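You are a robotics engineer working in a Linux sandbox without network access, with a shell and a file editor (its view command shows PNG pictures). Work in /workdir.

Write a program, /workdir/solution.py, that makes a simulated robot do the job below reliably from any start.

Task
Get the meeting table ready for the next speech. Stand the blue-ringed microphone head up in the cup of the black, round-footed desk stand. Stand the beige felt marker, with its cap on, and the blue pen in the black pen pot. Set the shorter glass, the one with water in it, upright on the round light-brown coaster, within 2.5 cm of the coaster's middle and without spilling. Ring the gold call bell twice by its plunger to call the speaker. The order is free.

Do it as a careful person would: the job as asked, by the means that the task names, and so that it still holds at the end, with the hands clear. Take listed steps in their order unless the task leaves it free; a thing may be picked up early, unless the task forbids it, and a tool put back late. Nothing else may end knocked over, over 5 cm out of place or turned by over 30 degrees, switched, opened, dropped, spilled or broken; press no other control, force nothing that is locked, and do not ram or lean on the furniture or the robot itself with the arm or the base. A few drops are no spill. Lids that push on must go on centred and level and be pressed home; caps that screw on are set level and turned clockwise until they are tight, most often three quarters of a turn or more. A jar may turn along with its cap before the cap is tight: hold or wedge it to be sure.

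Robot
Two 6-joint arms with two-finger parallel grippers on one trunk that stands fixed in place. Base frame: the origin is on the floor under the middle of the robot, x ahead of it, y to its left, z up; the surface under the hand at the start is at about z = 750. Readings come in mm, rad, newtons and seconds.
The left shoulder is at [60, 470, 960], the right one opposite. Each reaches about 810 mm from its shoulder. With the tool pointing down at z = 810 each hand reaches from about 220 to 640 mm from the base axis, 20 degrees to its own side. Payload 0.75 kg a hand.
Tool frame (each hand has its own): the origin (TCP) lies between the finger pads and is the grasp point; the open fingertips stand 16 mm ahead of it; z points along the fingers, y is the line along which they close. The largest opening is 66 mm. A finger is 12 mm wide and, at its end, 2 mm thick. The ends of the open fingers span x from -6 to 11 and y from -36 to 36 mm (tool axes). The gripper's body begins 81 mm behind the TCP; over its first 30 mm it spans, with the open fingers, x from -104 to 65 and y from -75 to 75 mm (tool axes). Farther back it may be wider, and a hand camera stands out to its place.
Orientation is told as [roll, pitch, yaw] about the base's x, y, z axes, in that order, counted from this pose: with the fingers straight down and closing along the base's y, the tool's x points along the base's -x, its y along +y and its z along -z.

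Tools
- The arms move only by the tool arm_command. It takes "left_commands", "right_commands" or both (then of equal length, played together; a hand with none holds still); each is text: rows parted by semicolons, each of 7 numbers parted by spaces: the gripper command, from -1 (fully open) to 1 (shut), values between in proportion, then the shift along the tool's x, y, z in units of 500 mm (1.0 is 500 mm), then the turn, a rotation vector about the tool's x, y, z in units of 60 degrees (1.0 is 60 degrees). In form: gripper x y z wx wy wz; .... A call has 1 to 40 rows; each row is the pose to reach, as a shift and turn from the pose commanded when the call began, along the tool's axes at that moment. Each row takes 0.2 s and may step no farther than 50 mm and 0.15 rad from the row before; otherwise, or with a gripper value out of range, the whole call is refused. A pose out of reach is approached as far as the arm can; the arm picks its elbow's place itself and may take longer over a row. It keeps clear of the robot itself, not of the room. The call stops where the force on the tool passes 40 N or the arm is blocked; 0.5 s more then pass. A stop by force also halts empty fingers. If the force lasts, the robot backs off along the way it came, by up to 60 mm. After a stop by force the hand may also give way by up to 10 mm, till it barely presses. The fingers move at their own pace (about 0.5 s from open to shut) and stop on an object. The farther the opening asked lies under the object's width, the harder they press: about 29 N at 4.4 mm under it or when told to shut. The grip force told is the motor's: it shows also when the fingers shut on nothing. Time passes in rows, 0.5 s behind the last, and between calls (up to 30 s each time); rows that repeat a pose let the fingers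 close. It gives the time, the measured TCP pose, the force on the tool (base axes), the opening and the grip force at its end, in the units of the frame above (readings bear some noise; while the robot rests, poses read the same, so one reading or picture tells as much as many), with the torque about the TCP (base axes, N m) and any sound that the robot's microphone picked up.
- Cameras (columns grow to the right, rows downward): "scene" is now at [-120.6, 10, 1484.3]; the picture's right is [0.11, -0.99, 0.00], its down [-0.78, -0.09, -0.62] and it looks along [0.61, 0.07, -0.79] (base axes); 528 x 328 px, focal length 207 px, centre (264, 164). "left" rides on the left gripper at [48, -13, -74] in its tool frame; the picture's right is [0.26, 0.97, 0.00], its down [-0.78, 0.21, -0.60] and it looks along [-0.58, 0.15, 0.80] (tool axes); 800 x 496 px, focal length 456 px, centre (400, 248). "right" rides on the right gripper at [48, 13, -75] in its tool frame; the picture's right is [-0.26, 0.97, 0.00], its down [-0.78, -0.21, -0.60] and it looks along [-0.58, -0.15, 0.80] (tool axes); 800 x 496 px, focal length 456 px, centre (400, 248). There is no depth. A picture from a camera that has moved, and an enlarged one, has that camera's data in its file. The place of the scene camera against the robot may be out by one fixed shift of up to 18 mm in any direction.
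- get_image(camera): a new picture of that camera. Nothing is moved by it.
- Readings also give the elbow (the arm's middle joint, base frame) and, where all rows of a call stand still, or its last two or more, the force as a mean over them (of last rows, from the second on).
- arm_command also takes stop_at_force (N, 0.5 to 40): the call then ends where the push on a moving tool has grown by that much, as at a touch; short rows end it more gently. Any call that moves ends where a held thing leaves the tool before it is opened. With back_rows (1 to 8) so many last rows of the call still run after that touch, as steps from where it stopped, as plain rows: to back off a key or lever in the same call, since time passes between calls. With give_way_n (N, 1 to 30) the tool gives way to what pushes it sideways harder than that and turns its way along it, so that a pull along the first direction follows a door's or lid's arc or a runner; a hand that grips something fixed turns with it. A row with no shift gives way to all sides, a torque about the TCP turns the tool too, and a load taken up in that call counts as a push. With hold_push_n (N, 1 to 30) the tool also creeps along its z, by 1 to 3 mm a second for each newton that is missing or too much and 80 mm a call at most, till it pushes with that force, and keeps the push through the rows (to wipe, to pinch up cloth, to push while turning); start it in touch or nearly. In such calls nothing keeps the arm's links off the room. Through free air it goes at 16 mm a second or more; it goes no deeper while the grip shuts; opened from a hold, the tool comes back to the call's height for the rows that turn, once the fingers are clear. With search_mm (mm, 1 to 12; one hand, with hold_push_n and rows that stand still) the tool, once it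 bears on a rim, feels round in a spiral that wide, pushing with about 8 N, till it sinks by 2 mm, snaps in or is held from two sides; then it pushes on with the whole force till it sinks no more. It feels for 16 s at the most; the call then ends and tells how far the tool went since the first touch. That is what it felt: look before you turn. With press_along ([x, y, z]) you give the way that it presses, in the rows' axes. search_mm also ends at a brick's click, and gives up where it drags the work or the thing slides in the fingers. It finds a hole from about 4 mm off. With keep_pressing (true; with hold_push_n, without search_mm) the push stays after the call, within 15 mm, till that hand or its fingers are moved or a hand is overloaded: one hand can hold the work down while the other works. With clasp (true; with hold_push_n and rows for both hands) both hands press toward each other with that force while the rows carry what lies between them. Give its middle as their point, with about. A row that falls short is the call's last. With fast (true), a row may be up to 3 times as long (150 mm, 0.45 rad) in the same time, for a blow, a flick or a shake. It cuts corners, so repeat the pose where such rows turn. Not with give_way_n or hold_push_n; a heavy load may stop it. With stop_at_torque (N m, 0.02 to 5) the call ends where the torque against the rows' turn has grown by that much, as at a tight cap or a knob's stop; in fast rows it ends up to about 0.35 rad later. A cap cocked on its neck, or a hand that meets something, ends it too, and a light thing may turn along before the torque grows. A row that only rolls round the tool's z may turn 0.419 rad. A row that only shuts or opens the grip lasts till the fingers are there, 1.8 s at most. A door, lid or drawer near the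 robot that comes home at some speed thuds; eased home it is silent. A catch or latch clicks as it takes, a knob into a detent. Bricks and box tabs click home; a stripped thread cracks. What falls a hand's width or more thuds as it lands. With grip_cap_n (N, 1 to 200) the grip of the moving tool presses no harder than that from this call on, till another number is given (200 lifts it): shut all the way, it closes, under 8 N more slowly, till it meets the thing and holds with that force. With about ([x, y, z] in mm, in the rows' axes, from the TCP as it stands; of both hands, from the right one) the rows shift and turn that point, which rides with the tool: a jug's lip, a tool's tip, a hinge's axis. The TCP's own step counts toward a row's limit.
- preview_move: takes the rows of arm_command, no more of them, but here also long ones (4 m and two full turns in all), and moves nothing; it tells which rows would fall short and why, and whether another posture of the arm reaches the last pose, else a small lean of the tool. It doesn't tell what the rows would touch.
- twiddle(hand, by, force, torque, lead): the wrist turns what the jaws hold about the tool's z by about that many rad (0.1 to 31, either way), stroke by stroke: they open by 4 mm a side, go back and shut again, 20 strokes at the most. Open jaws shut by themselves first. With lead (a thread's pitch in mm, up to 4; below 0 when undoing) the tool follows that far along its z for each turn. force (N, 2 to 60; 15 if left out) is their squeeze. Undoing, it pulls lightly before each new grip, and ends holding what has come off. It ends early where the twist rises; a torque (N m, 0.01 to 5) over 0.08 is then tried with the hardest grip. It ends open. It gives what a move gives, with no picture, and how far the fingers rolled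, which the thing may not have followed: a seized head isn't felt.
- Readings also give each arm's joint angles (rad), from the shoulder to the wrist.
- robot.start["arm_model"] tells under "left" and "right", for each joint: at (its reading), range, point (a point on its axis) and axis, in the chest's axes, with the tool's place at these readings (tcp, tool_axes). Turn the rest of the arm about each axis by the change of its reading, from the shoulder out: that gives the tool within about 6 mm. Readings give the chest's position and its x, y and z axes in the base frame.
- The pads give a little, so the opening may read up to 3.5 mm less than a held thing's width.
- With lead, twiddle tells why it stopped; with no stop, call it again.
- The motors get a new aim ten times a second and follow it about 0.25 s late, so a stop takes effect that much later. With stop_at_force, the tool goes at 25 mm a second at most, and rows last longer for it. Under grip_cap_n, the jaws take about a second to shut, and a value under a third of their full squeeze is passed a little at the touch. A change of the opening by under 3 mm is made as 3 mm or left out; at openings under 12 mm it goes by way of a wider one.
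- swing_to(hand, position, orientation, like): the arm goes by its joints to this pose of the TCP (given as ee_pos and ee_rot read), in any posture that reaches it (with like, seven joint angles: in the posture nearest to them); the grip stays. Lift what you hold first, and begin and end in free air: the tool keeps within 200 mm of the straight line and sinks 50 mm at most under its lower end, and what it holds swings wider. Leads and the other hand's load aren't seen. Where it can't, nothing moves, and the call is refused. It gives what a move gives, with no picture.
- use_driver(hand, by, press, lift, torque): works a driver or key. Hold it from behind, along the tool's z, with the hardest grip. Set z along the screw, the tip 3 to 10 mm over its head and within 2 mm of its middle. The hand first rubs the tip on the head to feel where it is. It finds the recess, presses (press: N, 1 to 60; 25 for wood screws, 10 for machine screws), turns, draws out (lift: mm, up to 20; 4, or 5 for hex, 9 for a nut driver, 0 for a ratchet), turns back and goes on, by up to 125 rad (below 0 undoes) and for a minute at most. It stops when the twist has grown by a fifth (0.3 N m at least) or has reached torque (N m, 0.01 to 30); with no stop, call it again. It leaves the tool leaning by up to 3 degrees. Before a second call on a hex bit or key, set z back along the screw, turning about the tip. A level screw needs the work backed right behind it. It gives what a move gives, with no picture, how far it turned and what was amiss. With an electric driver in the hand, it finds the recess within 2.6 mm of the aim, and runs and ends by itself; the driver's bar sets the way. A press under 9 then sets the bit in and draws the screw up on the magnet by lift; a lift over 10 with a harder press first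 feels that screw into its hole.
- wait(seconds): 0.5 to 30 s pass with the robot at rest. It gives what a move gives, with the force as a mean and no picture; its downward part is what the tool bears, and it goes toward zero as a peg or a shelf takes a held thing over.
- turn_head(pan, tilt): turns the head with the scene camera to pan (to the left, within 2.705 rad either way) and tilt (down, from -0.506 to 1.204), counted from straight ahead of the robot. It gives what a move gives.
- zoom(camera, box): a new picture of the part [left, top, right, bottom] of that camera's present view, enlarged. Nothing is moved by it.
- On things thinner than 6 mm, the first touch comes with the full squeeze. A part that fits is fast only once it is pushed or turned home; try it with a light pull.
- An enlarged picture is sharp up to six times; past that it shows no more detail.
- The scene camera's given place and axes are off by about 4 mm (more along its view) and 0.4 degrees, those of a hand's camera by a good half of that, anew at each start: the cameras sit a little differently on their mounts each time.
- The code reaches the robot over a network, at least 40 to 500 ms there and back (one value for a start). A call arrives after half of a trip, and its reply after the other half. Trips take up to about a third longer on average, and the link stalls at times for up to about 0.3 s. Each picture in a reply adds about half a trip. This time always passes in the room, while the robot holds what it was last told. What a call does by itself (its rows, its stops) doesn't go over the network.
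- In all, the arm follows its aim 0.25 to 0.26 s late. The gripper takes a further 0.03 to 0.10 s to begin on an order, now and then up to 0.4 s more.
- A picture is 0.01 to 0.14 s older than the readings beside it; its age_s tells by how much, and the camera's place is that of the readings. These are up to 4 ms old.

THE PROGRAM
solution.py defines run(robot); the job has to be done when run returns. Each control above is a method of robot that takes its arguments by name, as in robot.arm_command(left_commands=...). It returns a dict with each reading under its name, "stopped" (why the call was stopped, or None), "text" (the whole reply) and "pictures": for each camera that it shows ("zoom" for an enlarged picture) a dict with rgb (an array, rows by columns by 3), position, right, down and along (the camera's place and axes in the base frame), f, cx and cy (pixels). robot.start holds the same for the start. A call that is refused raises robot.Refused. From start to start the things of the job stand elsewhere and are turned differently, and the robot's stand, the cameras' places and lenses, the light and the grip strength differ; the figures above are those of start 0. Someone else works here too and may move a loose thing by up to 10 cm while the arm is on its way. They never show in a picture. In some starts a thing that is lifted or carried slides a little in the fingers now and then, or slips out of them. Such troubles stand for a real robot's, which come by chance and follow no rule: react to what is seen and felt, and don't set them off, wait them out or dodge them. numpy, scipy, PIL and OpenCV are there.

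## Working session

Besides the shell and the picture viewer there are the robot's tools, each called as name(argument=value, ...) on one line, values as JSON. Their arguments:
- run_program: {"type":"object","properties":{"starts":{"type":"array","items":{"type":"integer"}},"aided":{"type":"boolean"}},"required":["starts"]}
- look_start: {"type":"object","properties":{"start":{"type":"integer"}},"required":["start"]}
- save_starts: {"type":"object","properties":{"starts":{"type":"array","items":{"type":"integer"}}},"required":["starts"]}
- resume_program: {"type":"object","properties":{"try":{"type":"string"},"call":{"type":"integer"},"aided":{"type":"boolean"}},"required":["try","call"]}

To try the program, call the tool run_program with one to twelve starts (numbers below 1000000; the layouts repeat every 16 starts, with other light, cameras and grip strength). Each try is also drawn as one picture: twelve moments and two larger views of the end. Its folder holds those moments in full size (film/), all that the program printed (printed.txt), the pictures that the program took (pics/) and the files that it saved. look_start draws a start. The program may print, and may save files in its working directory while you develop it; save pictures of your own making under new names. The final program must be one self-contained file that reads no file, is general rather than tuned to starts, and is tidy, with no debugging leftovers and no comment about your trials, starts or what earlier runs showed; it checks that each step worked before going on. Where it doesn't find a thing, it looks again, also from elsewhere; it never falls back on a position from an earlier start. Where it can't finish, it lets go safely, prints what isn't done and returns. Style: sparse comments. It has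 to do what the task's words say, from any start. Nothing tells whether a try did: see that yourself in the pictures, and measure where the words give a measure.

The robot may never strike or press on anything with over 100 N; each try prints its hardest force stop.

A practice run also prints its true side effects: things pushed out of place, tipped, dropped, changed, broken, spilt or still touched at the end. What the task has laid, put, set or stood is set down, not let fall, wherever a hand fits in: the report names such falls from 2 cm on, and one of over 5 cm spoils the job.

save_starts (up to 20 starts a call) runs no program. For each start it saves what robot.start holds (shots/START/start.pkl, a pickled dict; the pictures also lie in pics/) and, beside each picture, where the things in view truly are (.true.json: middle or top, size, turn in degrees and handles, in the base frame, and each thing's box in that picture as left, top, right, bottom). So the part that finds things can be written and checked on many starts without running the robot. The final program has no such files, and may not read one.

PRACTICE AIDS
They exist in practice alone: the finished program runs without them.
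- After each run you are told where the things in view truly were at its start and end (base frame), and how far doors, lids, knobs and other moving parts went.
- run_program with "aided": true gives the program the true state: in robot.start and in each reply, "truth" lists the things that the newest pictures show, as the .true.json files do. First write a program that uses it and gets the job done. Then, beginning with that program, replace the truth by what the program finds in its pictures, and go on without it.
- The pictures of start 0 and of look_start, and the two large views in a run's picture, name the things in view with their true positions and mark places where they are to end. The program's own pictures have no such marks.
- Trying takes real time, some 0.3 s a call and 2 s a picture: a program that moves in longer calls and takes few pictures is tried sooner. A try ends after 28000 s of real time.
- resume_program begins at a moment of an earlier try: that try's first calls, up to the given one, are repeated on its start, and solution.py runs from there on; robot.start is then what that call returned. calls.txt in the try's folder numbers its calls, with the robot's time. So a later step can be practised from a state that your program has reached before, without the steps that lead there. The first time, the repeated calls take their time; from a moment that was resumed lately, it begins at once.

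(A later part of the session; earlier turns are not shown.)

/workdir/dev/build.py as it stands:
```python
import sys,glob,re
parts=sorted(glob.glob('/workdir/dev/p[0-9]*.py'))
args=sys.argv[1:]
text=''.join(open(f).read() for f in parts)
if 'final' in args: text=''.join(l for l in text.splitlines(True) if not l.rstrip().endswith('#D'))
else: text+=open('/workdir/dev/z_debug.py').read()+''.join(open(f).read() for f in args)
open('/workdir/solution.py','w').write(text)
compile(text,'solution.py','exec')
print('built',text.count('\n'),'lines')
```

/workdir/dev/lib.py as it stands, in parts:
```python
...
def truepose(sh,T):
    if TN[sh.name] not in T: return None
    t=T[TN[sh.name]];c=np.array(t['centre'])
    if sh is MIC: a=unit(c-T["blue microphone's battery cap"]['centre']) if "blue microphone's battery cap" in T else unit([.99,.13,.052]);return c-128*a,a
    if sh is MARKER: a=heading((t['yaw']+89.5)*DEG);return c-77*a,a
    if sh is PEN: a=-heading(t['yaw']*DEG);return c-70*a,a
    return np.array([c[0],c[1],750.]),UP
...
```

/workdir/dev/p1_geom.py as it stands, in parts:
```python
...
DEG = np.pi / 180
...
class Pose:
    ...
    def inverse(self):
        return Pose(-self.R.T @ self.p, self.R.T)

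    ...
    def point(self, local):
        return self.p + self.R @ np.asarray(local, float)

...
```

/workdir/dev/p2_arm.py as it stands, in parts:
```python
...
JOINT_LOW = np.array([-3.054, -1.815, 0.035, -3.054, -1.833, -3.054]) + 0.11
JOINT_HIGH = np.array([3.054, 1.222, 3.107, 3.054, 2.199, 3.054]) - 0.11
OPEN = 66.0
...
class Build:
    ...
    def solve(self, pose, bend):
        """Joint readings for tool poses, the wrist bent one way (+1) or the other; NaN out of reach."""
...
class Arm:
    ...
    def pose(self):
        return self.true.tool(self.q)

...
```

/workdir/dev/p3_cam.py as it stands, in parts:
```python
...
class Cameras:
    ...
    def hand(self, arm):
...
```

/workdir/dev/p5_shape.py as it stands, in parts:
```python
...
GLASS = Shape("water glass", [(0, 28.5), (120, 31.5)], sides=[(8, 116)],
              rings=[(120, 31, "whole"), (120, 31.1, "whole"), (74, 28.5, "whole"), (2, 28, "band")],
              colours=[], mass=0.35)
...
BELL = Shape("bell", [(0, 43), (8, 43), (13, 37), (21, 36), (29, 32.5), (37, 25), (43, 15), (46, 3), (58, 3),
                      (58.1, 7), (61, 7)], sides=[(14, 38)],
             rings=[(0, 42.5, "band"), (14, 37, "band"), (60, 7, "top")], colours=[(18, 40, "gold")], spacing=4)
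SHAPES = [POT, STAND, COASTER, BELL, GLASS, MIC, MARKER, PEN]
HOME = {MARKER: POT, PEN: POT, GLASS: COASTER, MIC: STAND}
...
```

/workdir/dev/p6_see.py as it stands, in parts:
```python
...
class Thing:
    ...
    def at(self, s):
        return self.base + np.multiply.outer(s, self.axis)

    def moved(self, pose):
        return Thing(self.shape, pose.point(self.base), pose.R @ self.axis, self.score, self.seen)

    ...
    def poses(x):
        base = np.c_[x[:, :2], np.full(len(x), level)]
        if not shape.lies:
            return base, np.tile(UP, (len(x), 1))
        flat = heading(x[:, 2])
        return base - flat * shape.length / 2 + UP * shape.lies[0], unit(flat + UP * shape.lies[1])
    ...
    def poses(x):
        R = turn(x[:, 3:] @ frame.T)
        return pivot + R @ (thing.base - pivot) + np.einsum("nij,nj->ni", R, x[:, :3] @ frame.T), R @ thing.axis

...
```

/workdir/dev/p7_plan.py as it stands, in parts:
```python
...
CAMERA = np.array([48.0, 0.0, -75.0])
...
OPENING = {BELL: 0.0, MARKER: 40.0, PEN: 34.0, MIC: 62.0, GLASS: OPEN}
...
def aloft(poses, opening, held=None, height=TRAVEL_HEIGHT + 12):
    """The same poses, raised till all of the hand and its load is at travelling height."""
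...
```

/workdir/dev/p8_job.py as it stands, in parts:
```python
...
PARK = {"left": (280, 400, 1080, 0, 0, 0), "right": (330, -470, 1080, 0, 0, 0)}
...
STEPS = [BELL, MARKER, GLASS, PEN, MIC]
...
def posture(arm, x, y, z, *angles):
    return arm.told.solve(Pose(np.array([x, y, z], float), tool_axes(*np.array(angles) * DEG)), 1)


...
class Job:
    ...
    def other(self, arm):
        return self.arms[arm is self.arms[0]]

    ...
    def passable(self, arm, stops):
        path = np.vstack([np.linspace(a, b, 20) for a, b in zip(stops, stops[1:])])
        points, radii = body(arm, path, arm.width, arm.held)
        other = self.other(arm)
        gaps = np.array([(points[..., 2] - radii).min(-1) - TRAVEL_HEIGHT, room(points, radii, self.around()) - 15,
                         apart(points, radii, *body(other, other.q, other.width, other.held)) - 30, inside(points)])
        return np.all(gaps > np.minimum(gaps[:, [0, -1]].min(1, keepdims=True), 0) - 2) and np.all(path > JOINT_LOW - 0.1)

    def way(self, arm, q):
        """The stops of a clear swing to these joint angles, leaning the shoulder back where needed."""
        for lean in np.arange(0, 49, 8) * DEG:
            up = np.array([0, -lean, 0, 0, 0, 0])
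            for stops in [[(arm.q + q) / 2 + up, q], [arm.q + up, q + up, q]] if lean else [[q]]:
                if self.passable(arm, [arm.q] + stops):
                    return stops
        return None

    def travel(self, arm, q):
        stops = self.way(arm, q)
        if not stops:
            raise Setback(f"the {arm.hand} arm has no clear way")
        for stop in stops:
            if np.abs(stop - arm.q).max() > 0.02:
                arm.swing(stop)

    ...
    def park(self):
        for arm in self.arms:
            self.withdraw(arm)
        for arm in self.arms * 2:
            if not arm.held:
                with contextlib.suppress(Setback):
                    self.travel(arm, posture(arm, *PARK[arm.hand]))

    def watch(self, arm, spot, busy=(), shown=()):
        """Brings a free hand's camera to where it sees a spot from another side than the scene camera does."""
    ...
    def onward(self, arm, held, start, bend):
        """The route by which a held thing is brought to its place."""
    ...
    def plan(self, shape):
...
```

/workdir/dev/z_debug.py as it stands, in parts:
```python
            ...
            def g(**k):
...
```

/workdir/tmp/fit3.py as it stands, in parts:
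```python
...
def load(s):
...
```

```bash
cd /workdir; cat > dev/t_plan.py <<'EOF'
exec(open('dev/lib.py').read())
class R_: pass
def mkjob(k):
    st=pickle.load(open(f'shots/{k}/start.pkl','rb'));r=R_();r.start=st
    T={}
    for f in glob.glob(f'shots/{k}/pics/*.true.json'):
        for t in json.load(open(f))['things']:
            if 'centre' in t: T[t['name']]=t
    job=Job(r)
    for sh in SHAPES:
        p=truepose(sh,T)
        if p is not None: job.things[sh]=Thing(sh,*p)
    for a in job.arms:
        a.swing=(lambda a: lambda q: (setattr(a,'q',q),setattr(a,'n',getattr(a,'n',0)+1)))(a);a.rest=lambda:None
    job.cameras=R_();job.cameras.head=Pose(np.array([-120.,10,1484]),np.eye(3))
    return job
if __name__=='__main__':
  for k in map(int,sys.argv[1:]):
    job=mkjob(k);job.park();print('== start',k,[s.name for s in SHAPES if s not in job.things],[a.n for a in job.arms])
    for sh in STEPS:
        if sh not in job.things or HOME.get(sh,sh) not in job.things: continue
        t0=time.time();r=job.plan(sh)
        if not r: print(sh.name,'NO PLAN');continue
        a=r.arm;g=r.poses[-1];a.width=OPENING[sh]
        msg=f'{sh.name[:6]:6s} {a.hand[0]} {r.cost:.1f} z={g.R[:,2]} q={np.degrees(r.q[-1]).round()} {time.time()-t0:.1f}s'
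        try:
            a.n=0;job.travel(a,r.q[0]);msg+=f' sw{a.n}'
            if sh is not BELL:
                a.held=job.things.pop(sh).moved(g.inverse());a.q=r.q[-1]
                o=job.onward(a,a.held,g,np.sign(a.q[4]))
                msg+=f' | {o.cost:.1f} z={o.poses[2].R[:,2]} q={np.degrees(o.q[-1]).round()}'
                if sh is not GLASS:
                    a.q=a.true.solve(aloft(g,OPEN,a.held),np.sign(a.q[4]));a.n=0;job.travel(a,o.q[0]);msg+=f' sw{a.n}'
                    a.q=a.true.solve(o.poses[1],np.sign(a.q[4]));h=job.other(a);home=HOME[sh];t0=time.time()
                    ok=job.watch(h,job.things[home].at(home.length+20),o.q,[home]);msg+=f' watch {ok} {h.pose.point(CAMERA).round()} {time.time()-t0:.1f}s'
                else: msg+=f' h={o.poses[1].p[2]-o.poses[2].p[2]:.0f}'
                job.things[sh]=a.held.moved(o.poses[2]);a.held=None;a.q=a.true.solve(aloft(o.poses[3],OPEN),np.sign(o.q[0,4]))
            job.park();msg+=' parked %s'%[bool(np.allclose(b.q,posture(b,*PARK[b.hand]),atol=.03)) for b in job.arms]
        except Setback as e: msg+=' SETBACK '+str(e);a.held=None;a.q=posture(a,*PARK[a.hand])
        print(msg)
EOF
(python dev/t_plan.py 0 1 2 3 4 5 6 7 > tmp/a.txt 2>&1 &  python dev/t_plan.py 8 9 10 11 12 13 14 15 > tmp/b.txt 2>&1; wait); cat tmp/a.txt | head -30 | cut -c1-260
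```

```text
== start 0 [] [1, 1]
bell   r 1.4 z=[ 0.68  0.18 -0.71] q=[  37.   55.   58.  -34.   28. -134.] 0.1s sw1 parked [True, True]
marker l 1.5 z=[ 0.49  0.09 -0.87] q=[ 45.  37. 101. -48.  34.  95.] 4.7s sw2 | 1.4 z=[ 0.82 -0.   -0.57] q=[ 56.  36.  85. -70.  47. -78.] sw1 watch True [ 566. -149. 1039.] 0.0s parked [True, True]
water  l 0.9 z=[-0.13 -0.75 -0.64] q=[51. 47. 79. 69. 38. 79.] 2.5s sw1 | 0.8 z=[-0.13 -0.75 -0.64] q=[ 25.  28. 107.  67.  54.  58.] h=26 parked [True, True]
pen    r 1.9 z=[ 0.42 -0.02 -0.91] q=[ 50.  41.  91. -34.  38.  78.] 1.6s sw1 | 1.8 z=[ 0.18  0.91 -0.37] q=[35. 42. 83. 98. 40. 57.] sw2 watch True [481. 254. 977.] 0.3s parked [True, True]
microp r 0.4 z=[ 0.05  0.01 -1.  ] q=[ 36.  27. 112.  -2.  38.  31.] 0.4s sw1 | 0.3 z=[ 1. -0.  0.] q=[ 46.  28. 124.  50. -71. -21.] sw3 watch True [567.  22. 986.] 0.0s parked [True, True]
== start 1 ['bell'] [1, 1]
marker l 1.4 z=[ 0.49  0.09 -0.87] q=[ 45.  37. 101. -48.  34.  95.] 3.9s sw2 | 1.4 z=[ 0.82 -0.   -0.57] q=[ 56.  36.  85. -70.  47. -78.] sw1 watch True [ 566. -149. 1039.] 0.0s parked [True, True]
water  r 0.9 z=[ 0.75 -0.13 -0.64] q=[ 69.  34. 107. -69.  54. 129.] 1.9s sw1 | 0.8 z=[ 0.75 -0.13 -0.64] q=[ 81.  44.  74. -53.  73. 113.] h=26 parked [True, True]
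pen    r 6.2 z=[-0.02  0.39 -0.92] q=[  31.   61.   48.   23.   62. -103.] 1.4s sw1 | 1.5 z=[ 0.18  0.95 -0.27] q=[  32.   45.   85.  -74.  -47. -131.] sw2 watch True [481. 254. 977.] 0.2s parked [True, True]
microp r 0.4 z=[ 0.05  0.01 -1.  ] q=[ 36.  27. 112.  -2.  38.  31.] 0.3s sw1 | 0.3 z=[ 1. -0.  0.] q=[ 46.  28. 124.  50. -71. -21.] sw3 watch True [567.  22. 986.] 0.0s parked [True, True]
== start 2 [] [1, 1]
bell   r 1.4 z=[ 0.68  0.18 -0.71] q=[  37.   55.   58.  -34.   28. -134.] 0.1s sw1 parked [True, True]
marker l 4.4 z=[-0.05 -0.22 -0.97] q=[24. 53. 62. 14. 63. 28.] 4.6s SETBACK the left arm has no clear way
water  l 1.0 z=[ 0.71  0.   -0.71] q=[ 73.  48.  74. -54.  57. 104.] 2.5s sw1 | 0.8 z=[ 0.71  0.   -0.71] q=[ 78.  21. 114. -60.  53. 120.] h=26 parked [True, True]
pen    r 4.8 z=[ 0.2   0.26 -0.94] q=[ 34.  54.  62.   8.  47. -63.] 3.1s sw1 | 1.2 z=[ 0.15  0.95 -0.27] q=[  38.   41.   93.  -66.  -46. -132.] sw1 watch True [440. 269. 977.] 0.0s parked [True, True]
microp r 0.4 z=[ 0.05  0.01 -1.  ] q=[ 36.  27. 112.  -2.  38.  31.] 0.4s sw1 | 0.3 z=[ 1. -0.  0.] q=[ 46.  28. 124.  50. -71. -21.] sw3 watch True [567.  22. 986.] 0.0s parked [True, True]
== start 3 [] [1, 1]
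bell   r 0.9 z=[ 0.62  0.17 -0.77] q=[  32.   50.   65.  -23.   28. -146.] 0.1s sw1 parked [True, True]
marker l 1.7 z=[ 0.42  0.08 -0.91] q=[ 48.  42.  88. -33.  41.  82.] 3.7s sw3 | 1.7 z=[ 0.86 -0.16 -0.49] q=[ 58.  38.  85. -82.  40. -72.] sw1 watch True [ 466. -168.  963.] 0.0s parked [True, True]
water  l 0.9 z=[-0.13 -0.75 -0.64] q=[53. 47. 80. 70. 36. 79.] 2.3s sw1 | 0.8 z=[-0.13 -0.75 -0.64] q=[33. 32. 99. 68. 50. 66.] h=26 parked [True, True]
pen    r 4.2 z=[ 0.22  0.06 -0.97] q=[ 40.  52.  65.  -7.  52. -83.] 1.9s sw1 | 1.9 z=[ 0.17  0.98 -0.01] q=[ 26.  50.  91. -61. -68.  32.] sw3 watch True [ 559.  192. 1002.] 0.0s parked [True, True]
microp r 0.4 z=[ 0.05  0.01 -1.  ] q=[ 30.  24. 119.  -2.  34.  24.] 0.4s sw1 | 0.3 z=[ 1. -0.  0.] q=[ 40.  25. 132.  42. -72. -15.] sw3 watch True [ 574.   80. 1038.] 0.0s parked [True, True]
== start 4 [] [1, 1]
bell   r 1.4 z=[ 0.68  0.18 -0.71] q=[  37.   55.   58.  -34.   28. -134.] 0.1s sw1 parked [True, True]
marker l 1.4 z=[ 0.49  0.09 -0.87] q=[ 45.  37. 101. -48.  34.  95.] 4.4s sw2 | 1.4 z=[ 0.82 -0.   -0.57] q=[ 56.  36.  85. -70.  47. -78.] sw1 watch True [ 566. -149. 1039.] 0.0s parked [True, True]
water  r 1.0 z=[ 0.77  0.   -0.64] q=[ 64.  35. 104. -76.  45. 124.] 2.1s sw1 | 1.0 z=[ 0.72  0.26 -0.64] q=[ 69.  42.  80. -63.  41.  93.] h=26 parked [True, True]
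pen    r 2.1 z=[ 0.25  0.23 -0.94] q=[39. 42. 86.  2. 32. -4.] 1.6s sw1 | 1.9 z=[ 0.18  0.95 -0.27] q=[  33.   45.   84.  -74.  -47. -131.] sw1 watch True [481. 254. 977.] 0.3s parked [True, True]
microp r 0.4 z=[ 0.05  0.01 -1.  ] q=[ 36.  27. 112.  -2.  38.  31.] 0.4s sw1 | 0.3 z=[ 1. -0.  0.] q=[ 46.  28. 124.  50. -71. -21.] sw3 watch True [567.  22. 986.] 0.0s parked [True, True]
== start 5 [] [1, 1]
```

```bash
cd /workdir; cat tmp/a.txt tmp/b.txt | grep -v '^==' | awk '{print}' | grep -E 'SETBACK|NO PLAN|False' | cut -c1-200; cat tmp/a.txt tmp/b.txt | awk '/^==/{printf "\n%s: ",$3;next}{printf "%s %s %s; ",$1,$2,$3}'
```

```text
marker l 4.4 z=[-0.05 -0.22 -0.97] q=[24. 53. 62. 14. 63. 28.] 4.6s SETBACK the left arm has no clear way

0: bell r 1.4; marker l 1.5; water l 0.9; pen r 1.9; microp r 0.4; 
1: marker l 1.4; water r 0.9; pen r 6.2; microp r 0.4; 
2: bell r 1.4; marker l 4.4; water l 1.0; pen r 4.8; microp r 0.4; 
3: bell r 0.9; marker l 1.7; water l 0.9; pen r 4.2; microp r 0.4; 
4: bell r 1.4; marker l 1.4; water r 1.0; pen r 2.1; microp r 0.4; 
5: bell r 1.4; marker l 1.4; water r 0.9; pen r 5.4; microp r 0.4; 
6: bell r 1.8; marker l 2.0; water l 0.9; pen r 3.0; microp r 0.4; 
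7: bell r 0.9; marker l 1.7; water r 0.9; pen r 3.1; microp r 0.4; 
8: bell r 1.4; marker l 1.4; water r 0.9; pen r 1.9; microp r 0.4; 
9: bell r 1.4; marker l 1.4; water l 0.9; pen r 1.7; microp r 0.4; 
10: marker l 1.4; water r 0.9; pen r 2.1; microp r 0.4; 
11: marker l 1.7; water l 0.9; pen r 4.6; microp r 0.4; 
12: bell r 1.4; marker l 1.4; water l 0.9; pen r 3.1; microp r 0.4; 
13: bell r 1.4; marker l 1.4; water r 0.9; pen r 6.9; microp r 0.4; 
14: bell r 0.9; marker l 1.7; water r 0.9; pen r 1.7; microp r 0.4; 
15: marker l 1.4; water l 0.9; pen r 4.3; microp r 0.4; 
```

```bash
cd /workdir; python - <<'EOF'
s=open('dev/p8_job.py').read()
old=s[s.index('    def way(self, arm, q):'):s.index('    def travel(')]
new='''    def way(self, arm, q, detours=0):
        """The stops of a clear swing to these joint angles, leaning the shoulder back where needed."""
        middle, ways = (arm.q + q) / 2, [[q]]
        for up in np.outer(np.arange(8, 49, 8) * DEG, [0, -1, 0, 0, 0, 0]):
            ways += [[middle + up, q], [arm.q + up, q + up, q]]
        shifts = np.random.default_rng(0).normal(size=(detours, 6))
        ways += [[middle + shift * [0.4, 0.35, 0.4, 0.7, 0.5, 1], q] for shift in sorted(shifts, key=norm)]
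        return next((stops for stops in ways if self.passable(arm, [arm.q] + stops)), None)

'''
s=s.replace(old,new).replace("stops = self.way(arm, q)\n","stops = self.way(arm, q, detours=400)\n")
s=s.replace('''        return np.all(gaps > np.minimum(gaps[:, [0, -1]].min(1, keepdims=True), 0) - 2) and np.all(path > JOINT_LOW - 0.1)''',
'''        return (np.all(gaps > np.minimum(gaps[:, [0, -1]].min(1, keepdims=True), 0) - 2)
                and np.all((path > JOINT_LOW - 0.1) & (path < JOINT_HIGH + 0.1)))''')
open('dev/p8_job.py','w').write(s)
EOF
python dev/t_plan.py 2 | cut -c1-220; python dev/build.py
```

```text
== start 2 [] [1, 1]
bell   r 1.4 z=[ 0.68  0.18 -0.71] q=[  37.   55.   58.  -34.   28. -134.] 0.1s sw1 parked [True, True]
marker l 4.4 z=[-0.05 -0.22 -0.97] q=[24. 53. 62. 14. 63. 28.] 3.8s sw2 | 2.0 z=[ 0.17 -0.98 -0.01] q=[ 17.  40. 118. -65. -80.  20.] sw3 watch True [ 440. -113.  977.] 0.0s parked [True, True]
water  l 1.0 z=[ 0.71  0.   -0.71] q=[ 73.  48.  74. -54.  57. 104.] 2.1s sw1 | 0.8 z=[ 0.71  0.   -0.71] q=[ 78.  21. 114. -60.  53. 120.] h=26 parked [True, True]
pen    r 5.7 z=[ 0.2   0.26 -0.94] q=[ 34.  54.  62.   8.  47. -63.] 1.7s sw1 | 2.2 z=[ 0.15  0.95 -0.27] q=[  38.   41.   93.  -66.  -46. -132.] sw1 watch True [ 306.  189. 1002.] 0.2s parked [True, True]
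microp r 0.4 z=[ 0.05  0.01 -1.  ] q=[ 36.  27. 112.  -2.  38.  31.] 0.3s sw1 | 0.3 z=[ 1. -0.  0.] q=[ 46.  28. 124.  50. -71. -21.] sw3 watch True [567.  22. 986.] 0.0s parked [True, True]
built 1591 lines
```

run_program(starts=[0,4,7], aided=true)

```text
start 0: the program ran to its end; ended at 402 s after 297 calls; force stops 0; side effects: mic is still touched; picture: runs/006_start0/film.png
truly, at the start (base frame, mm): blue-ringed microphone middle [349.0, -246.0, 770.0], turned 91.0 degrees; cup of the desk stand top [550.0, -230.0, 770.0], turned 0.0 degrees; felt marker middle [511.0, 193.0, 758.0], turned -79.0 degrees; pen pot top [530.0, 70.0, 754.0], turned 0.0 degrees; pen middle [490.0, -121.0, 755.0], turned 177.0 degrees; water glass middle [348.0, -73.0, 810.0], turned 121.0 degrees; coaster middle [392.0, 102.0, 753.0], turned 3.0 degrees; bell plunger middle [650.0, -100.0, 809.0], slid to -0.0 (shut 0.0, open 6.0); blue microphone switch middle [347.0, -257.0, 789.0], slid to -0.0 (shut 0.0, open 10.0); blue microphone's battery cap middle [240.0, -260.0, 764.0], turned 91.0 degrees; mobile phone middle [355.0, 208.0, 755.0], turned 3.0 degrees; microphone desk stand middle [550.0, -230.0, 797.0], turned 0.0 degrees; phone stopwatch key middle [416.0, 211.0, 761.0], slid to -0.0 (shut 0.0, open 1.0); marker cap middle [454.0, 183.0, 760.0], turned -79.0 degrees; pen pot middle [530.0, 70.0, 799.0], turned 0.0 degrees; call bell middle [650.0, -100.0, 773.0], turned 0.0 degrees
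truly, at the end (base frame, mm): blue-ringed microphone middle [570.0, -257.0, 1119.0], turned 53.0 degrees; cup of the desk stand top [550.0, -230.0, 770.0], turned 0.0 degrees; felt marker middle [510.0, 193.0, 758.0], turned -78.0 degrees; pen pot top [530.0, 70.0, 754.0], turned 0.0 degrees; pen middle [542.0, 47.0, 824.0], turned -78.0 degrees; water glass middle [397.0, 102.0, 816.0], turned 122.0 degrees; coaster middle [392.0, 102.0, 753.0], turned 3.0 degrees; bell plunger middle [650.0, -100.0, 809.0], slid to -0.0 (shut 0.0, open 6.0); blue microphone switch middle [557.0, -274.0, 1118.0], slid to -0.0 (shut 0.0, open 10.0); blue microphone's battery cap middle [551.0, -256.0, 1010.0], turned 53.0 degrees; microphone desk stand middle [550.0, -230.0, 797.0], turned 0.0 degrees; mobile phone middle [355.0, 208.0, 755.0], turned 3.0 degrees; call bell middle [650.0, -100.0, 773.0], turned 0.0 degrees; marker cap middle [453.0, 181.0, 760.0], turned -78.0 degrees
truly, parts that move: bell plunger slides from 0 (shut) to 6 (open) mm: -0 at the start, -0 to -0 on the way, -0 at the end; blue microphone switch slides from 0 (shut) to 10 (open) mm: -0 at the start, -0 to -0 on the way, -0 at the end; phone stopwatch key slides from 0 (shut) to 1 (open) mm: -0 at the start, -0 to -0 on the way, -0 at the end
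bell: the bell is not where it was
marker: the left arm was stopped in row 10 (left hand): the held thing left the tool; the commanded pose is now the measured one
microphone: a swing of the right arm was refused: it found no way there; nothing moved
microphone: a swing of the right arm was refused: it found no way there; nothing moved
microphone: a swing of the right arm was refused: it found no way there; nothing moved
microphone: a swing of the right arm was refused: it found no way there; nothing moved
microphone: a swing of the right arm was refused: it found no way there; nothing moved
microphone: a swing of the right arm was refused: it found no way there; nothing moved
Not done: bell, marker, microphone

start 4: the program ran to its end; ended at 239 s after 181 calls; force stops 0; side effects: marker/cap is still touched; picture: runs/006_start4/film.png
truly, at the start (base frame, mm): blue-ringed microphone middle [349.0, -246.0, 770.0], turned 91.0 degrees; cup of the desk stand top [550.0, -230.0, 770.0], turned 0.0 degrees; felt marker middle [511.0, 193.0, 758.0], turned -79.0 degrees; pen pot top [530.0, 70.0, 754.0], turned 0.0 degrees; pen middle [516.0, -90.0, 755.0], turned -138.0 degrees; water glass middle [391.0, -94.0, 810.0], turned 42.0 degrees; coaster middle [420.0, 66.0, 753.0], turned -3.0 degrees; mobile phone middle [355.0, 208.0, 755.0], turned 3.0 degrees; microphone desk stand middle [550.0, -230.0, 797.0], turned 0.0 degrees; phone stopwatch key middle [416.0, 211.0, 761.0], slid to -0.0 (shut 0.0, open 1.0); marker cap middle [454.0, 183.0, 760.0], turned -79.0 degrees; pen pot middle [530.0, 70.0, 799.0], turned 0.0 degrees; blue microphone's battery cap middle [240.0, -260.0, 764.0], turned 91.0 degrees; call bell middle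 [650.0, -100.0, 773.0], turned 0.0 degrees; wooden gavel middle [646.0, 130.0, 786.0], turned 0.0 degrees
truly, at the end (base frame, mm): blue-ringed microphone middle [349.0, -246.0, 770.0], turned 91.0 degrees; cup of the desk stand top [550.0, -230.0, 770.0], turned 0.0 degrees; felt marker middle [515.0, 193.0, 909.0], turned -78.0 degrees; pen middle [516.0, -90.0, 755.0], turned -138.0 degrees; water glass middle [391.0, -94.0, 810.0], turned 42.0 degrees; coaster middle [420.0, 66.0, 753.0], turned -3.0 degrees; marker cap middle [458.0, 183.0, 910.0], turned -79.0 degrees; pen pot middle [530.0, 70.0, 799.0], turned 0.0 degrees; mobile phone middle [355.0, 208.0, 755.0], turned 3.0 degrees; wooden gavel middle [646.0, 130.0, 786.0], turned 0.0 degrees; sound block middle [720.0, 128.0, 764.0], turned 0.0 degrees; blue microphone switch middle [347.0, -257.0, 789.0], slid to -0.0 (shut 0.0, open 10.0); call bell middle [651.0, -100.0, 773.0], turned 0.0 degrees; blue microphone's battery cap middle [240.0, -260.0, 764.0], turned 91.0 degrees; agenda middle [420.0, -750.0, 750.0], its own corners [[322.0, -833.0, 751.0], [531.0, -815.0, 750.0], [518.0, -667.0, 750.0], [309.0, -685.0, 750.0]], 100% lying open; microphone desk stand middle [550.0, -230.0, 797.0], turned 0.0 degrees
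truly, parts that move: phone stopwatch key slides from 0 (shut) to 1 (open) mm: -0 at the start, -0 to -0 on the way, -0 at the end; bell plunger slides from 0 (shut) to 6 (open) mm: -0 at the start, -0 to -0 on the way, -0 at the end; blue microphone switch slides from 0 (shut) to 10 (open) mm: -0 at the start, -0 to -0 on the way, -0 at the end
marker: a swing of the left arm was refused: it found no way there; nothing moved
marker: a swing of the left arm was refused: it found no way there; nothing moved
marker: a swing of the left arm was refused: it found no way there; nothing moved
marker: a swing of the left arm was refused: it found no way there; nothing moved
marker: a swing of the left arm was refused: it found no way there; nothing moved
marker: a swing of the left arm was refused: it found no way there; nothing moved
Not done: marker, water glass, pen, microphone

start 7: the program ran to its end; ended at 340 s after 263 calls; force stops 0; side effects: blue pen is still touched; picture: runs/006_start7/film.png
truly, at the start (base frame, mm): blue-ringed microphone middle [349.0, -296.0, 770.0], turned 91.0 degrees; cup of the desk stand top [550.0, -280.0, 770.0], turned 0.0 degrees; felt marker middle [511.0, 143.0, 758.0], turned -79.0 degrees; pen pot top [530.0, 20.0, 754.0], turned 0.0 degrees; pen middle [501.0, -143.0, 755.0], turned -10.0 degrees; water glass middle [340.0, -173.0, 810.0], turned 51.0 degrees; coaster middle [386.0, -18.0, 753.0], turned 170.0 degrees; bell plunger middle [650.0, -150.0, 809.0], slid to -0.0 (shut 0.0, open 6.0); mobile phone middle [355.0, 158.0, 755.0], turned 3.0 degrees; phone stopwatch key middle [416.0, 161.0, 761.0], slid to -0.0 (shut 0.0, open 1.0); marker cap middle [454.0, 133.0, 760.0], turned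 -79.0 degrees; pen pot middle [530.0, 20.0, 799.0], turned 0.0 degrees; blue microphone's battery cap middle [240.0, -310.0, 764.0], turned 91.0 degrees; microphone desk stand middle [550.0, -280.0, 797.0], turned 0.0 degrees; wooden gavel middle [646.0, 80.0, 786.0], turned 0.0 degrees; call bell middle [650.0, -150.0, 773.0], turned 0.0 degrees
truly, at the end (base frame, mm): blue-ringed microphone middle [349.0, -296.0, 770.0], turned 91.0 degrees; cup of the desk stand top [550.0, -280.0, 770.0], turned 0.0 degrees; felt marker middle [530.0, 42.0, 816.0], turned 78.0 degrees; pen pot top [530.0, 20.0, 754.0], turned 0.0 degrees; pen middle [502.0, -138.0, 905.0], turned -4.0 degrees; water glass middle [382.0, -12.0, 816.0], turned 51.0 degrees; coaster middle [386.0, -18.0, 753.0], turned 170.0 degrees; marker cap middle [532.0, 55.0, 873.0], turned 78.0 degrees; pen pot middle [530.0, 20.0, 799.0], turned 0.0 degrees; microphone desk stand middle [550.0, -280.0, 797.0], turned 0.0 degrees; blue microphone switch middle [347.0, -307.0, 789.0], slid to -0.0 (shut 0.0, open 10.0); call bell middle [650.0, -150.0, 773.0], turned 0.0 degrees; blue microphone's battery cap middle [240.0, -310.0, 764.0], turned 91.0 degrees; phone stopwatch key middle [416.0, 161.0, 761.0], slid to -0.0 (shut 0.0, open 1.0); mobile phone middle [355.0, 158.0, 755.0], turned 3.0 degrees; wooden gavel middle [646.0, 80.0, 786.0], turned 0.0 degrees
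truly, parts that move: bell plunger slides from 0 (shut) to 6 (open) mm: -0 at the start, -0 to 6 on the way, -0 at the end; phone stopwatch key slides from 0 (shut) to 1 (open) mm: -0 at the start, -0 to -0 on the way, -0 at the end; blue microphone switch slides from 0 (shut) to 10 (open) mm: -0 at the start, -0 to -0 on the way, -0 at the end
pen: there is no way to set the pen in its place
pen: there is no way to set the pen in its place
pen: there is no way to set the pen in its place
pen: there is no way to set the pen in its place
pen: there is no way to set the pen in its place
pen: there is no way to set the pen in its place
Not done: pen, microphone
```

```bash
cd /workdir; cut -c1-230 runs/006_start0/out.txt
```

```text
 119 c53    61s calibrated [6, 6] [ 0.3  0.5  0.2 -0.2  1.  -0.3 -0.  -0.1  0.1 -0.4  0.3 -0.3 -0.5 -0.2  0.   0.2  0.2 -0.9 -0.3 -1.4  0.1 -0.3  0.   0.1  0.1  0.2 -0.6  0.7  0.1 -0.2 -0.4  0.2 -0.   0.8  0.1  0.8 -1.2  0.1 -0.2 
 130 c62    61s locate pen pot [(array([525.5,  73.1, 750. ]), 0.48)]
 131 c62    61s locate desk stand [(array([ 548.1, -226.3,  750. ]), 0.56)]
 131 c62    61s locate coaster [(array([388.1, 104. , 750. ]), 0.57)]
 132 c62    61s locate bell [(array([647.2, -96.2, 750. ]), 0.48)]
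 133 c62    61s locate water glass [(array([346.3, -71.4, 750. ]), 0.44)]
 134 c62    61s locate microphone [(array([ 220.9, -260.9,  763.2]), 0.34)]
 135 c62    61s locate marker [(array([430. , 182.2, 758.4]), 0.55)]
 136 c62    61s locate pen [(array([ 415.1, -114.3,  755.2]), 0.41)]
 136 c62    61s   kept 1 survey
 136 c62    61s plan bell right 1.39 [  37.   55.   58.  -35.   29. -131.] [ 0.7  0.2 -0.7]
 154 c67    76s confirm bell [-0.   0.3  0. ] 0.48 0.9 (array([-0.1,  0.3,  0. ]), 0.48)
 154 c67    76s   kept 2 confirm bell
 163 c70    81s confirm bell [ 7.6 -6.6  0. ] 0.4 0.43 (array([-0.3, -0.1,  0. ]), 0.55)
 163 c70    81s   kept 3 confirm bell
 163 c70    81s SETBACK the bell is not where it was
 181 c81    88s locate pen pot [(array([525.2,  73. , 750. ]), 0.48), (array([525.2,  73. , 750. ]), 0.48)]
 182 c81    88s locate desk stand [(array([ 547.7, -226.2,  750. ]), 0.56), (array([ 547.7, -226.2,  750. ]), 0.56)]
 182 c81    88s locate coaster [(array([387.9, 104. , 750. ]), 0.57), (array([387.7, 103.9, 750. ]), 0.57)]
 183 c81    88s locate bell [(array([646.7, -96. , 750. ]), 0.48), (array([647. , -96.1, 750. ]), 0.48)]
 184 c81    88s locate water glass [(array([345.9, -71.4, 750. ]), 0.44), (array([345.9, -71.4, 750. ]), 0.44)]
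 184 c81    88s locate microphone [(array([ 220.7, -261. ,  763.2]), 0.34), (array([ 220.3, -261.4,  763.2]), 0.33)]
 186 c81    88s locate marker [(array([429.9, 182.2, 758.4]), 0.56), (array([429.9, 182.2, 758.4]), 0.56)]
 186 c81    88s locate pen [(array([ 415.2, -114.2,  755.2]), 0.41), (array([ 415.1, -114.2,  755.2]), 0.41)]
 186 c81    88s   kept 4 survey
 190 c81    88s plan marker left 1.46 [ 45.  36. 102. -48.  32.  96.] [ 0.5  0.1 -0.9]
 215 c87   106s confirm marker [-0.4 -0.1  0. ] 0.48 0.94 (array([-0.5, -0.1,  0. ]), 0.48)
 215 c87   106s   kept 5 confirm marker
 228 c90   112s confirm marker [ 0.5 -0.9  0. ] 0.29 0.77 (array([-0.4, -0.2,  0. ]), 0.29)
 228 c90   112s   kept 6 confirm marker
 239 c93   120s at grip [-0.8  0.3 -0.1]
 241 c94   122s gripped 16.1 [ 1.2 -0.2  0.9]
 248 c95   125s     STOPPED arm_command stopped in row 10 (left hand): the held thing left the tool; the commanded pose is now the measured one
 250 c96   126s SETBACK the left arm was stopped in row 10 (left hand): the held thing left the tool; the commanded pose is now the measured one
 274 c110  135s locate pen pot [(array([525.2,  73.1, 750. ]), 0.47), (array([525.2,  73.1, 750. ]), 0.48)]
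 275 c110  135s locate desk stand [(array([ 547.7, -226.2,  750. ]), 0.56), (array([ 547.7, -226.2,  750. ]), 0.56)]
 275 c110  135s locate coaster [(array([387.9, 104. , 750. ]), 0.58), (array([387.7, 103.9, 750. ]), 0.57)]
 276 c110  135s locate bell [(array([646.7, -96.1, 750. ]), 0.48), (array([647.2, -96.2, 750. ]), 0.48)]
 277 c110  135s locate water glass [(array([345.9, -71.4, 750. ]), 0.44), (array([345.8, -71.4, 750. ]), 0.44)]
 277 c110  135s locate microphone [(array([ 220.7, -261. ,  763.2]), 0.34), (array([ 220.7, -261. ,  763.2]), 0.34)]
 279 c110  135s locate marker [(array([429.3, 179.9, 758.4]), 0.55)]
 279 c110  135s locate pen [(array([ 415.2, -114.2,  755.2]), 0.4), (array([ 415.2, -114.2,  755.2]), 0.4)]
 279 c110  135s   kept 7 survey
 281 c110  135s plan water glass left 0.85 [51. 47. 79. 70. 37. 80.] [-0.1 -0.8 -0.6]
 306 c116  151s confirm water glass [-0.9  0.5  0. ] 0.41 1.92 (array([-0.9,  0.3,  0. ]), 0.42)
 306 c116  151s   kept 8 confirm water glass
 316 c120  156s confirm water glass [ 0.7 -0.2  0. ] 0.41 1.56 (array([ 0.8, -0.2,  0. ]), 0.41)
 316 c120  156s   kept 9 confirm water glass
 331 c124  167s at grip [ 0.1  0.4 -0.3]
 335 c125  169s gripped 59.8 [-0.5 -0.4  0.2]
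 347 c129  172s held water glass moved [ 2.3 -1.8  3.9] 2.0750553634070568 scores 0.41 0.28 0.82
 347 c129  172s   kept 10 held water glass
 348 c129  172s route 45 0.8 [ 25.  28. 106.  66.  54.  62.] [387.1 105.  815.5] [-0.2 -0.7 -0.7]
 371 c133  181s held water glass moved [-4.2  0.3 -2.4] 3.0772742984800106 scores 0.43 0.31 0.78
 371 c133  181s   kept 11 held water glass
 372 c133  181s confirm coaster [-0.1  0.4  0. ] 0.49 0.99 (array([0.2, 0.4, 0. ]), 0.49)
 372 c133  181s   kept 12 confirm coaster
 388 c136  189s lower 8 [-0.9  0.3 -0.1] 59.8
 391 c137  191s lower 5 [ 1.1 -0.8  0.4] 59.8
 395 c138  192s lower 2 [-0.7  0.2 -0. ] 59.8
 400 c139  194s lower -1 [ 1.2 -0.7  2.8] 59.8
 404 c140  196s lower -4 [ 2.2 -1.3  5.9] 59.8
 445 c157  210s locate pen pot [(array([525. ,  73.2, 750. ]), 0.44), (array([525.1,  73.2, 750. ]), 0.44)]
 446 c157  210s locate desk stand [(array([ 547.6, -226.1,  750. ]), 0.56), (array([ 547.6, -226.1,  750. ]), 0.56)]
 447 c157  210s locate coaster [(array([387.4, 103.8, 750. ]), 0.45), (array([387. , 103.7, 750. ]), 0.44)]
 447 c157  210s locate bell [(array([646.5, -95.8, 750. ]), 0.49), (array([646.8, -95.8, 750. ]), 0.49)]
 448 c157  210s locate water glass [(array([397.7, 106.1, 750. ]), 0.39), (array([393.1, 105.1, 756. ]), 0.38)]
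 449 c157  210s locate microphone [(array([ 220.6, -260.7,  763.2]), 0.34), (array([ 220.6, -260.8,  763.2]), 0.34)]
 450 c157  210s locate marker [(array([429.3, 180. , 758.4]), 0.55), (array([429.3, 180. , 758.4]), 0.55)]
 450 c157  210s locate pen [(array([ 414.9, -113.4,  755.2]), 0.43), (array([ 414.9, -113.3,  755.2]), 0.43)]
 450 c157  210s   kept 13 survey
 454 c157  210s plan pen right 1.52 [ 51.  42.  90. -35.  39.  81.] [ 0.4 -0.  -0.9]
 480 c162  227s confirm pen [-0.  -0.3  0. ] 0.39 1.12 (array([ 0. , -0.4,  0. ]), 0.39)
 480 c162  227s   kept 14 confirm pen
 492 c165  233s confirm pen [-0.6 -1.3  0. ] 0.31 0.91 (array([-0.6, -1.4,  0. ]), 0.31)
 492 c165  233s   kept 15 confirm pen
 512 c171  247s at grip [-0.4  0.8  0.2]
 516 c172  248s gripped 7.9 [-0.1 -0.4  0.1]
 538 c176  255s held pen moved [-1.2 -2.   0.3] 21.678638213210814 scores 0.1 0.05 0.18
 538 c176  255s   kept 16 held pen
 539 c176  255s route 385 1.5 [ 36.  42.  84. 104.  35.  62.] [531.3  42.4 870.6] [ 0.3  0.9 -0.4]
 578 c187  268s held pen moved [-0.4  1.5  1. ] 0.4723359192865682 scores 0.36 0.26 1.65
 578 c187  268s   kept 17 held pen
 579 c187  268s confirm pen pot [-0.   0.5  0. ] 0.4 1.83 (array([0. , 0.5, 0. ]), 0.4)
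 579 c187  268s   kept 18 confirm pen pot
 594 c189  276s lower 91.0 [-0.9  0.2 -0.8] 7.9
 598 c190  278s lower 85.0 [ 0.5 -0.6 -1.3] 7.9
 603 c191  280s lower 69.0 [-0.   0.2  0.1] 7.9
 608 c192  282s lower 54.0 [-1.1 -0.1 -1.9] 7.9
 614 c193  284s lower 31.0 [-1.  -0.2 -1.4] 7.9
 619 c194  286s lower 8.0 [-2.   0.3 -1.9] 7.9
 623 c195  288s lower 4.0 [ 0.4 -0.6 -1.9] 7.9
 627 c196  290s lower 0.0 [-0.   0.4  1.4] 7.9
 631 c197  291s lower -4.0 [1.  0.1 5.1] 7.9
 674 c214  308s locate pen pot [(array([525.2,  73.4, 750. ]), 0.38), (array([525.2,  73.4, 750. ]), 0.38)]
 675 c214  308s locate desk stand [(array([ 547.3, -226.2,  750. ]), 0.56), (array([ 547.3, -226.2,  750. ]), 0.56)]
 675 c214  308s locate coaster [(array([387.3, 103.7, 750. ]), 0.45), (array([387. , 103.7, 750. ]), 0.45)]
 676 c214  308s locate bell [(array([646.3, -95.9, 750. ]), 0.49), (array([646.5, -96.2, 750. ]), 0.48)]
 677 c214  308s locate water glass [(array([397.5, 106. , 750. ]), 0.39), (array([393.1, 104.9, 756. ]), 0.39)]
 678 c214  308s locate microphone [(array([ 220.4, -260.8,  763.2]), 0.34), (array([ 219.9, -261. ,  763.2]), 0.33)]
 679 c214  308s locate marker [(array([429.1, 180. , 758.4]), 0.56), (array([429. , 180. , 758.4]), 0.56)]
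 680 c214  308s locate pen [(array([683.7,  44.8, 755.2]), 0.27), (array([537. ,  35.3, 894.6]), 0.33)]
 680 c214  308s   kept 19 survey
 680 c214  308s plan microphone right 0.38 [  37.   27.  113.   -3.   38. -147.] [ 0.1  0.  -1. ]
 708 c220  324s confirm microphone [0.1 0.4 0. ] 0.39 1.76 (array([0. , 0.4, 0. ]), 0.39)
 708 c220  324s   kept 20 confirm microphone
 721 c224  330s confirm microphone [-1.6 -0.4  0. ] 0.41 1.53 (array([-1.6, -0.4,  0. ]), 0.41)
 721 c224  330s   kept 21 confirm microphone
 732 c227  339s at grip [-0.5 -0.2 -0.1]
 735 c228  340s gripped 34.9 [-0.1 -0.1 -0. ]
 762 c235  347s held microphone moved [ 1.   1.2 -7.4] 3.293606208309666 scores 0.4 0.21 1.1
 762 c235  347s   kept 22 held microphone
 762 c235  347s route 25 0.3 [  -0.   34.  108.  -76.  -75. -143.] [ 548.4 -225.   924.3] [ 0.3  0.9 -0.1]
 769 c237  351s SETBACK a swing of the right arm was refused: it found no way there; nothing moved
 783 c246  351s locate pen pot [(array([525. ,  73.2, 750. ]), 0.38), (array([525. ,  73.2, 750. ]), 0.38)]
 784 c246  351s locate desk stand [(array([ 547. , -226.1,  750. ]), 0.55), (array([ 547. , -226.1,  750. ]), 0.55)]
 785 c246  351s locate coaster [(array([387.1, 103.6, 750. ]), 0.47), (array([387. , 103.6, 750. ]), 0.47)]
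 785 c246  351s locate bell [(array([646.3, -96.1, 750. ]), 0.49), (array([646.3, -96.1, 750. ]), 0.49)]
 786 c246  351s locate water glass [(array([397.3, 105.7, 750. ]), 0.39), (array([393.1, 104.5, 756. ]), 0.38)]
 788 c246  351s locate marker [(array([428.9, 179.8, 758.4]), 0.54), (array([429. , 179.8, 758.4]), 0.54)]
 788 c246  351s locate pen [(array([683.8,  44.8, 755.2]), 0.26), (array([537.2,  35. , 894.6]), 0.33)]
 788 c246  351s   kept 23 survey
 788 c246  351s route 25 0.3 [  -0.   34.  108.  -76.  -75. -143.] [ 548.1 -225.   924.3] [ 0.3  0.9 -0.1]
 809 c248  362s SETBACK a swing of the right arm was refused: it found no way there; nothing moved
 822 c257  362s locate pen pot [(array([524.9,  73.2, 750. ]), 0.38), (array([525. ,  73.2, 750. ]), 0.38)]
 823 c257  362s locate desk stand [(array([ 547. , -226.1,  750. ]), 0.56), (array([ 547. , -226.1,  750. ]), 0.56)]
 824 c257  362s locate coaster [(array([387. , 103.5, 750. ]), 0.45), (array([386.8, 103.4, 750. ]), 0.45)]
 825 c257  362s locate bell [(array([646.3, -96.1, 750. ]), 0.48), (array([646.4, -96.1, 750. ]), 0.48)]
 825 c257  362s locate water glass [(array([397.4, 105.7, 750. ]), 0.39), (array([393. , 104.6, 756. ]), 0.38)]
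 827 c257  362s locate marker [(array([429. , 179.7, 758.4]), 0.54), (array([429. , 179.7, 758.4]), 0.54)]
 827 c257  362s locate pen [(array([683.6,  44.4, 755.2]), 0.26), (array([537.4,  35.1, 894.6]), 0.33)]
 827 c257  362s   kept 24 survey
 827 c257  362s route 25 0.3 [  -0.   34.  108.  -76.  -75. -143.] [ 548.1 -225.   924.3] [ 0.3  0.9 -0.1]
 841 c258  362s SETBACK a swing of the right arm was refused: it found no way there; nothing moved
 854 c267  362s locate pen pot [(array([525. ,  73.3, 750. ]), 0.38), (array([525. ,  73.3, 750. ]), 0.38)]
 855 c267  362s locate desk stand [(array([ 547. , -226.1,  750. ]), 0.55), (array([ 547. , -226.1,  750. ]), 0.55)]
 856 c267  362s locate coaster [(array([387. , 103.5, 750. ]), 0.45), (array([386.8, 103.4, 750. ]), 0.45)]
 856 c267  362s locate bell [(array([646.3, -96.1, 750. ]), 0.48), (array([646.3, -96.1, 750. ]), 0.48)]
 857 c267  362s locate water glass [(array([397.3, 105.7, 750. ]), 0.39), (array([393. , 104.6, 756. ]), 0.39)]
 859 c267  362s locate marker [(array([429. , 179.7, 758.4]), 0.54), (array([429. , 179.7, 758.4]), 0.54)]
 859 c267  362s locate pen [(array([683.4,  44.6, 755.2]), 0.27), (array([537.3,  35.1, 894.6]), 0.33)]
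 859 c267  362s   kept 25 survey
 859 c267  362s route 25 0.3 [  -0.   34.  108.  -76.  -75. -143.] [ 548.1 -225.   924.3] [ 0.3  0.9 -0.1]
 876 c268  362s SETBACK a swing of the right arm was refused: it found no way there; nothing moved
 890 c277  362s locate pen pot [(array([525. ,  73.2, 750. ]), 0.38), (array([525. ,  73.2, 750. ]), 0.38)]
 891 c277  362s locate desk stand [(array([ 547. , -226.1,  750. ]), 0.55), (array([ 547. , -226.1,  750. ]), 0.55)]
 892 c277  362s locate coaster [(array([387. , 103.5, 750. ]), 0.45), (array([386.8, 103.4, 750. ]), 0.45)]
 893 c277  362s locate bell [(array([646.3, -96.1, 750. ]), 0.48), (array([646.5, -96.2, 750. ]), 0.48)]
 893 c277  362s locate water glass [(array([397.4, 105.7, 750. ]), 0.39), (array([393. , 104.6, 756. ]), 0.38)]
 895 c277  362s locate marker [(array([428.9, 179.7, 758.4]), 0.54), (array([428.9, 179.7, 758.4]), 0.53)]
 895 c277  362s locate pen [(array([683.6,  44.6, 755.2]), 0.27), (array([537.3,  35.1, 894.6]), 0.33)]
 895 c277  362s   kept 26 survey
 895 c277  362s route 25 0.3 [  -0.   34.  108.  -76.  -75. -143.] [ 548.1 -225.   924.3] [ 0.3  0.9 -0.1]
 912 c278  362s SETBACK a swing of the right arm was refused: it found no way there; nothing moved
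 926 c287  362s locate pen pot [(array([524.9,  73.3, 750. ]), 0.38), (array([524.9,  73.3, 750. ]), 0.38)]
 927 c287  362s locate desk stand [(array([ 547. , -226.1,  750. ]), 0.56), (array([ 547. , -226.1,  750. ]), 0.55)]
 927 c287  362s locate coaster [(array([387. , 103.5, 750. ]), 0.45), (array([386.8, 103.4, 750. ]), 0.45)]
 928 c287  362s locate bell [(array([646.3, -96.1, 750. ]), 0.48), (array([646.4, -96.2, 750. ]), 0.48)]
 929 c287  362s locate water glass [(array([397.4, 105.7, 750. ]), 0.39), (array([393. , 104.6, 756. ]), 0.39)]
 931 c287  362s locate marker [(array([428.9, 179.8, 758.4]), 0.54), (array([429. , 179.8, 758.4]), 0.54)]
 931 c287  362s locate pen [(array([683.6,  44.6, 755.2]), 0.27), (array([537.2,  35.1, 894.6]), 0.33)]
 931 c287  362s   kept 27 survey
 931 c287  362s route 25 0.3 [  -0.   34.  108.  -76.  -75. -143.] [ 548.1 -225.   924.3] [ 0.3  0.9 -0.1]
 947 c288  362s SETBACK a swing of the right arm was refused: it found no way there; nothing moved
 960 c297  362s locate pen pot [(array([524.9,  73.2, 750. ]), 0.38), (array([525. ,  73.2, 750. ]), 0.38)]
 961 c297  362s locate desk stand [(array([ 547. , -226.1,  750. ]), 0.56), (array([ 547. , -226.1,  750. ]), 0.56)]
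 962 c297  362s locate coaster [(array([387. , 103.5, 750. ]), 0.45), (array([386.7, 103.4, 750. ]), 0.44)]
 962 c297  362s locate bell [(array([646.3, -96.1, 750. ]), 0.48), (array([646.4, -96.1, 750. ]), 0.48)]
 963 c297  362s locate water glass [(array([397.3, 105.7, 750. ]), 0.39), (array([393. , 104.6, 756. ]), 0.39)]
 965 c297  362s locate marker [(array([429. , 179.7, 758.4]), 0.54), (array([429. , 179.7, 758.4]), 0.54)]
 965 c297  362s locate pen [(array([683.6,  44.6, 755.2]), 0.27), (array([537.3,  35.1, 894.6]), 0.33)]
 965 c297  362s   kept 28 survey
 965 c297  362s end
```

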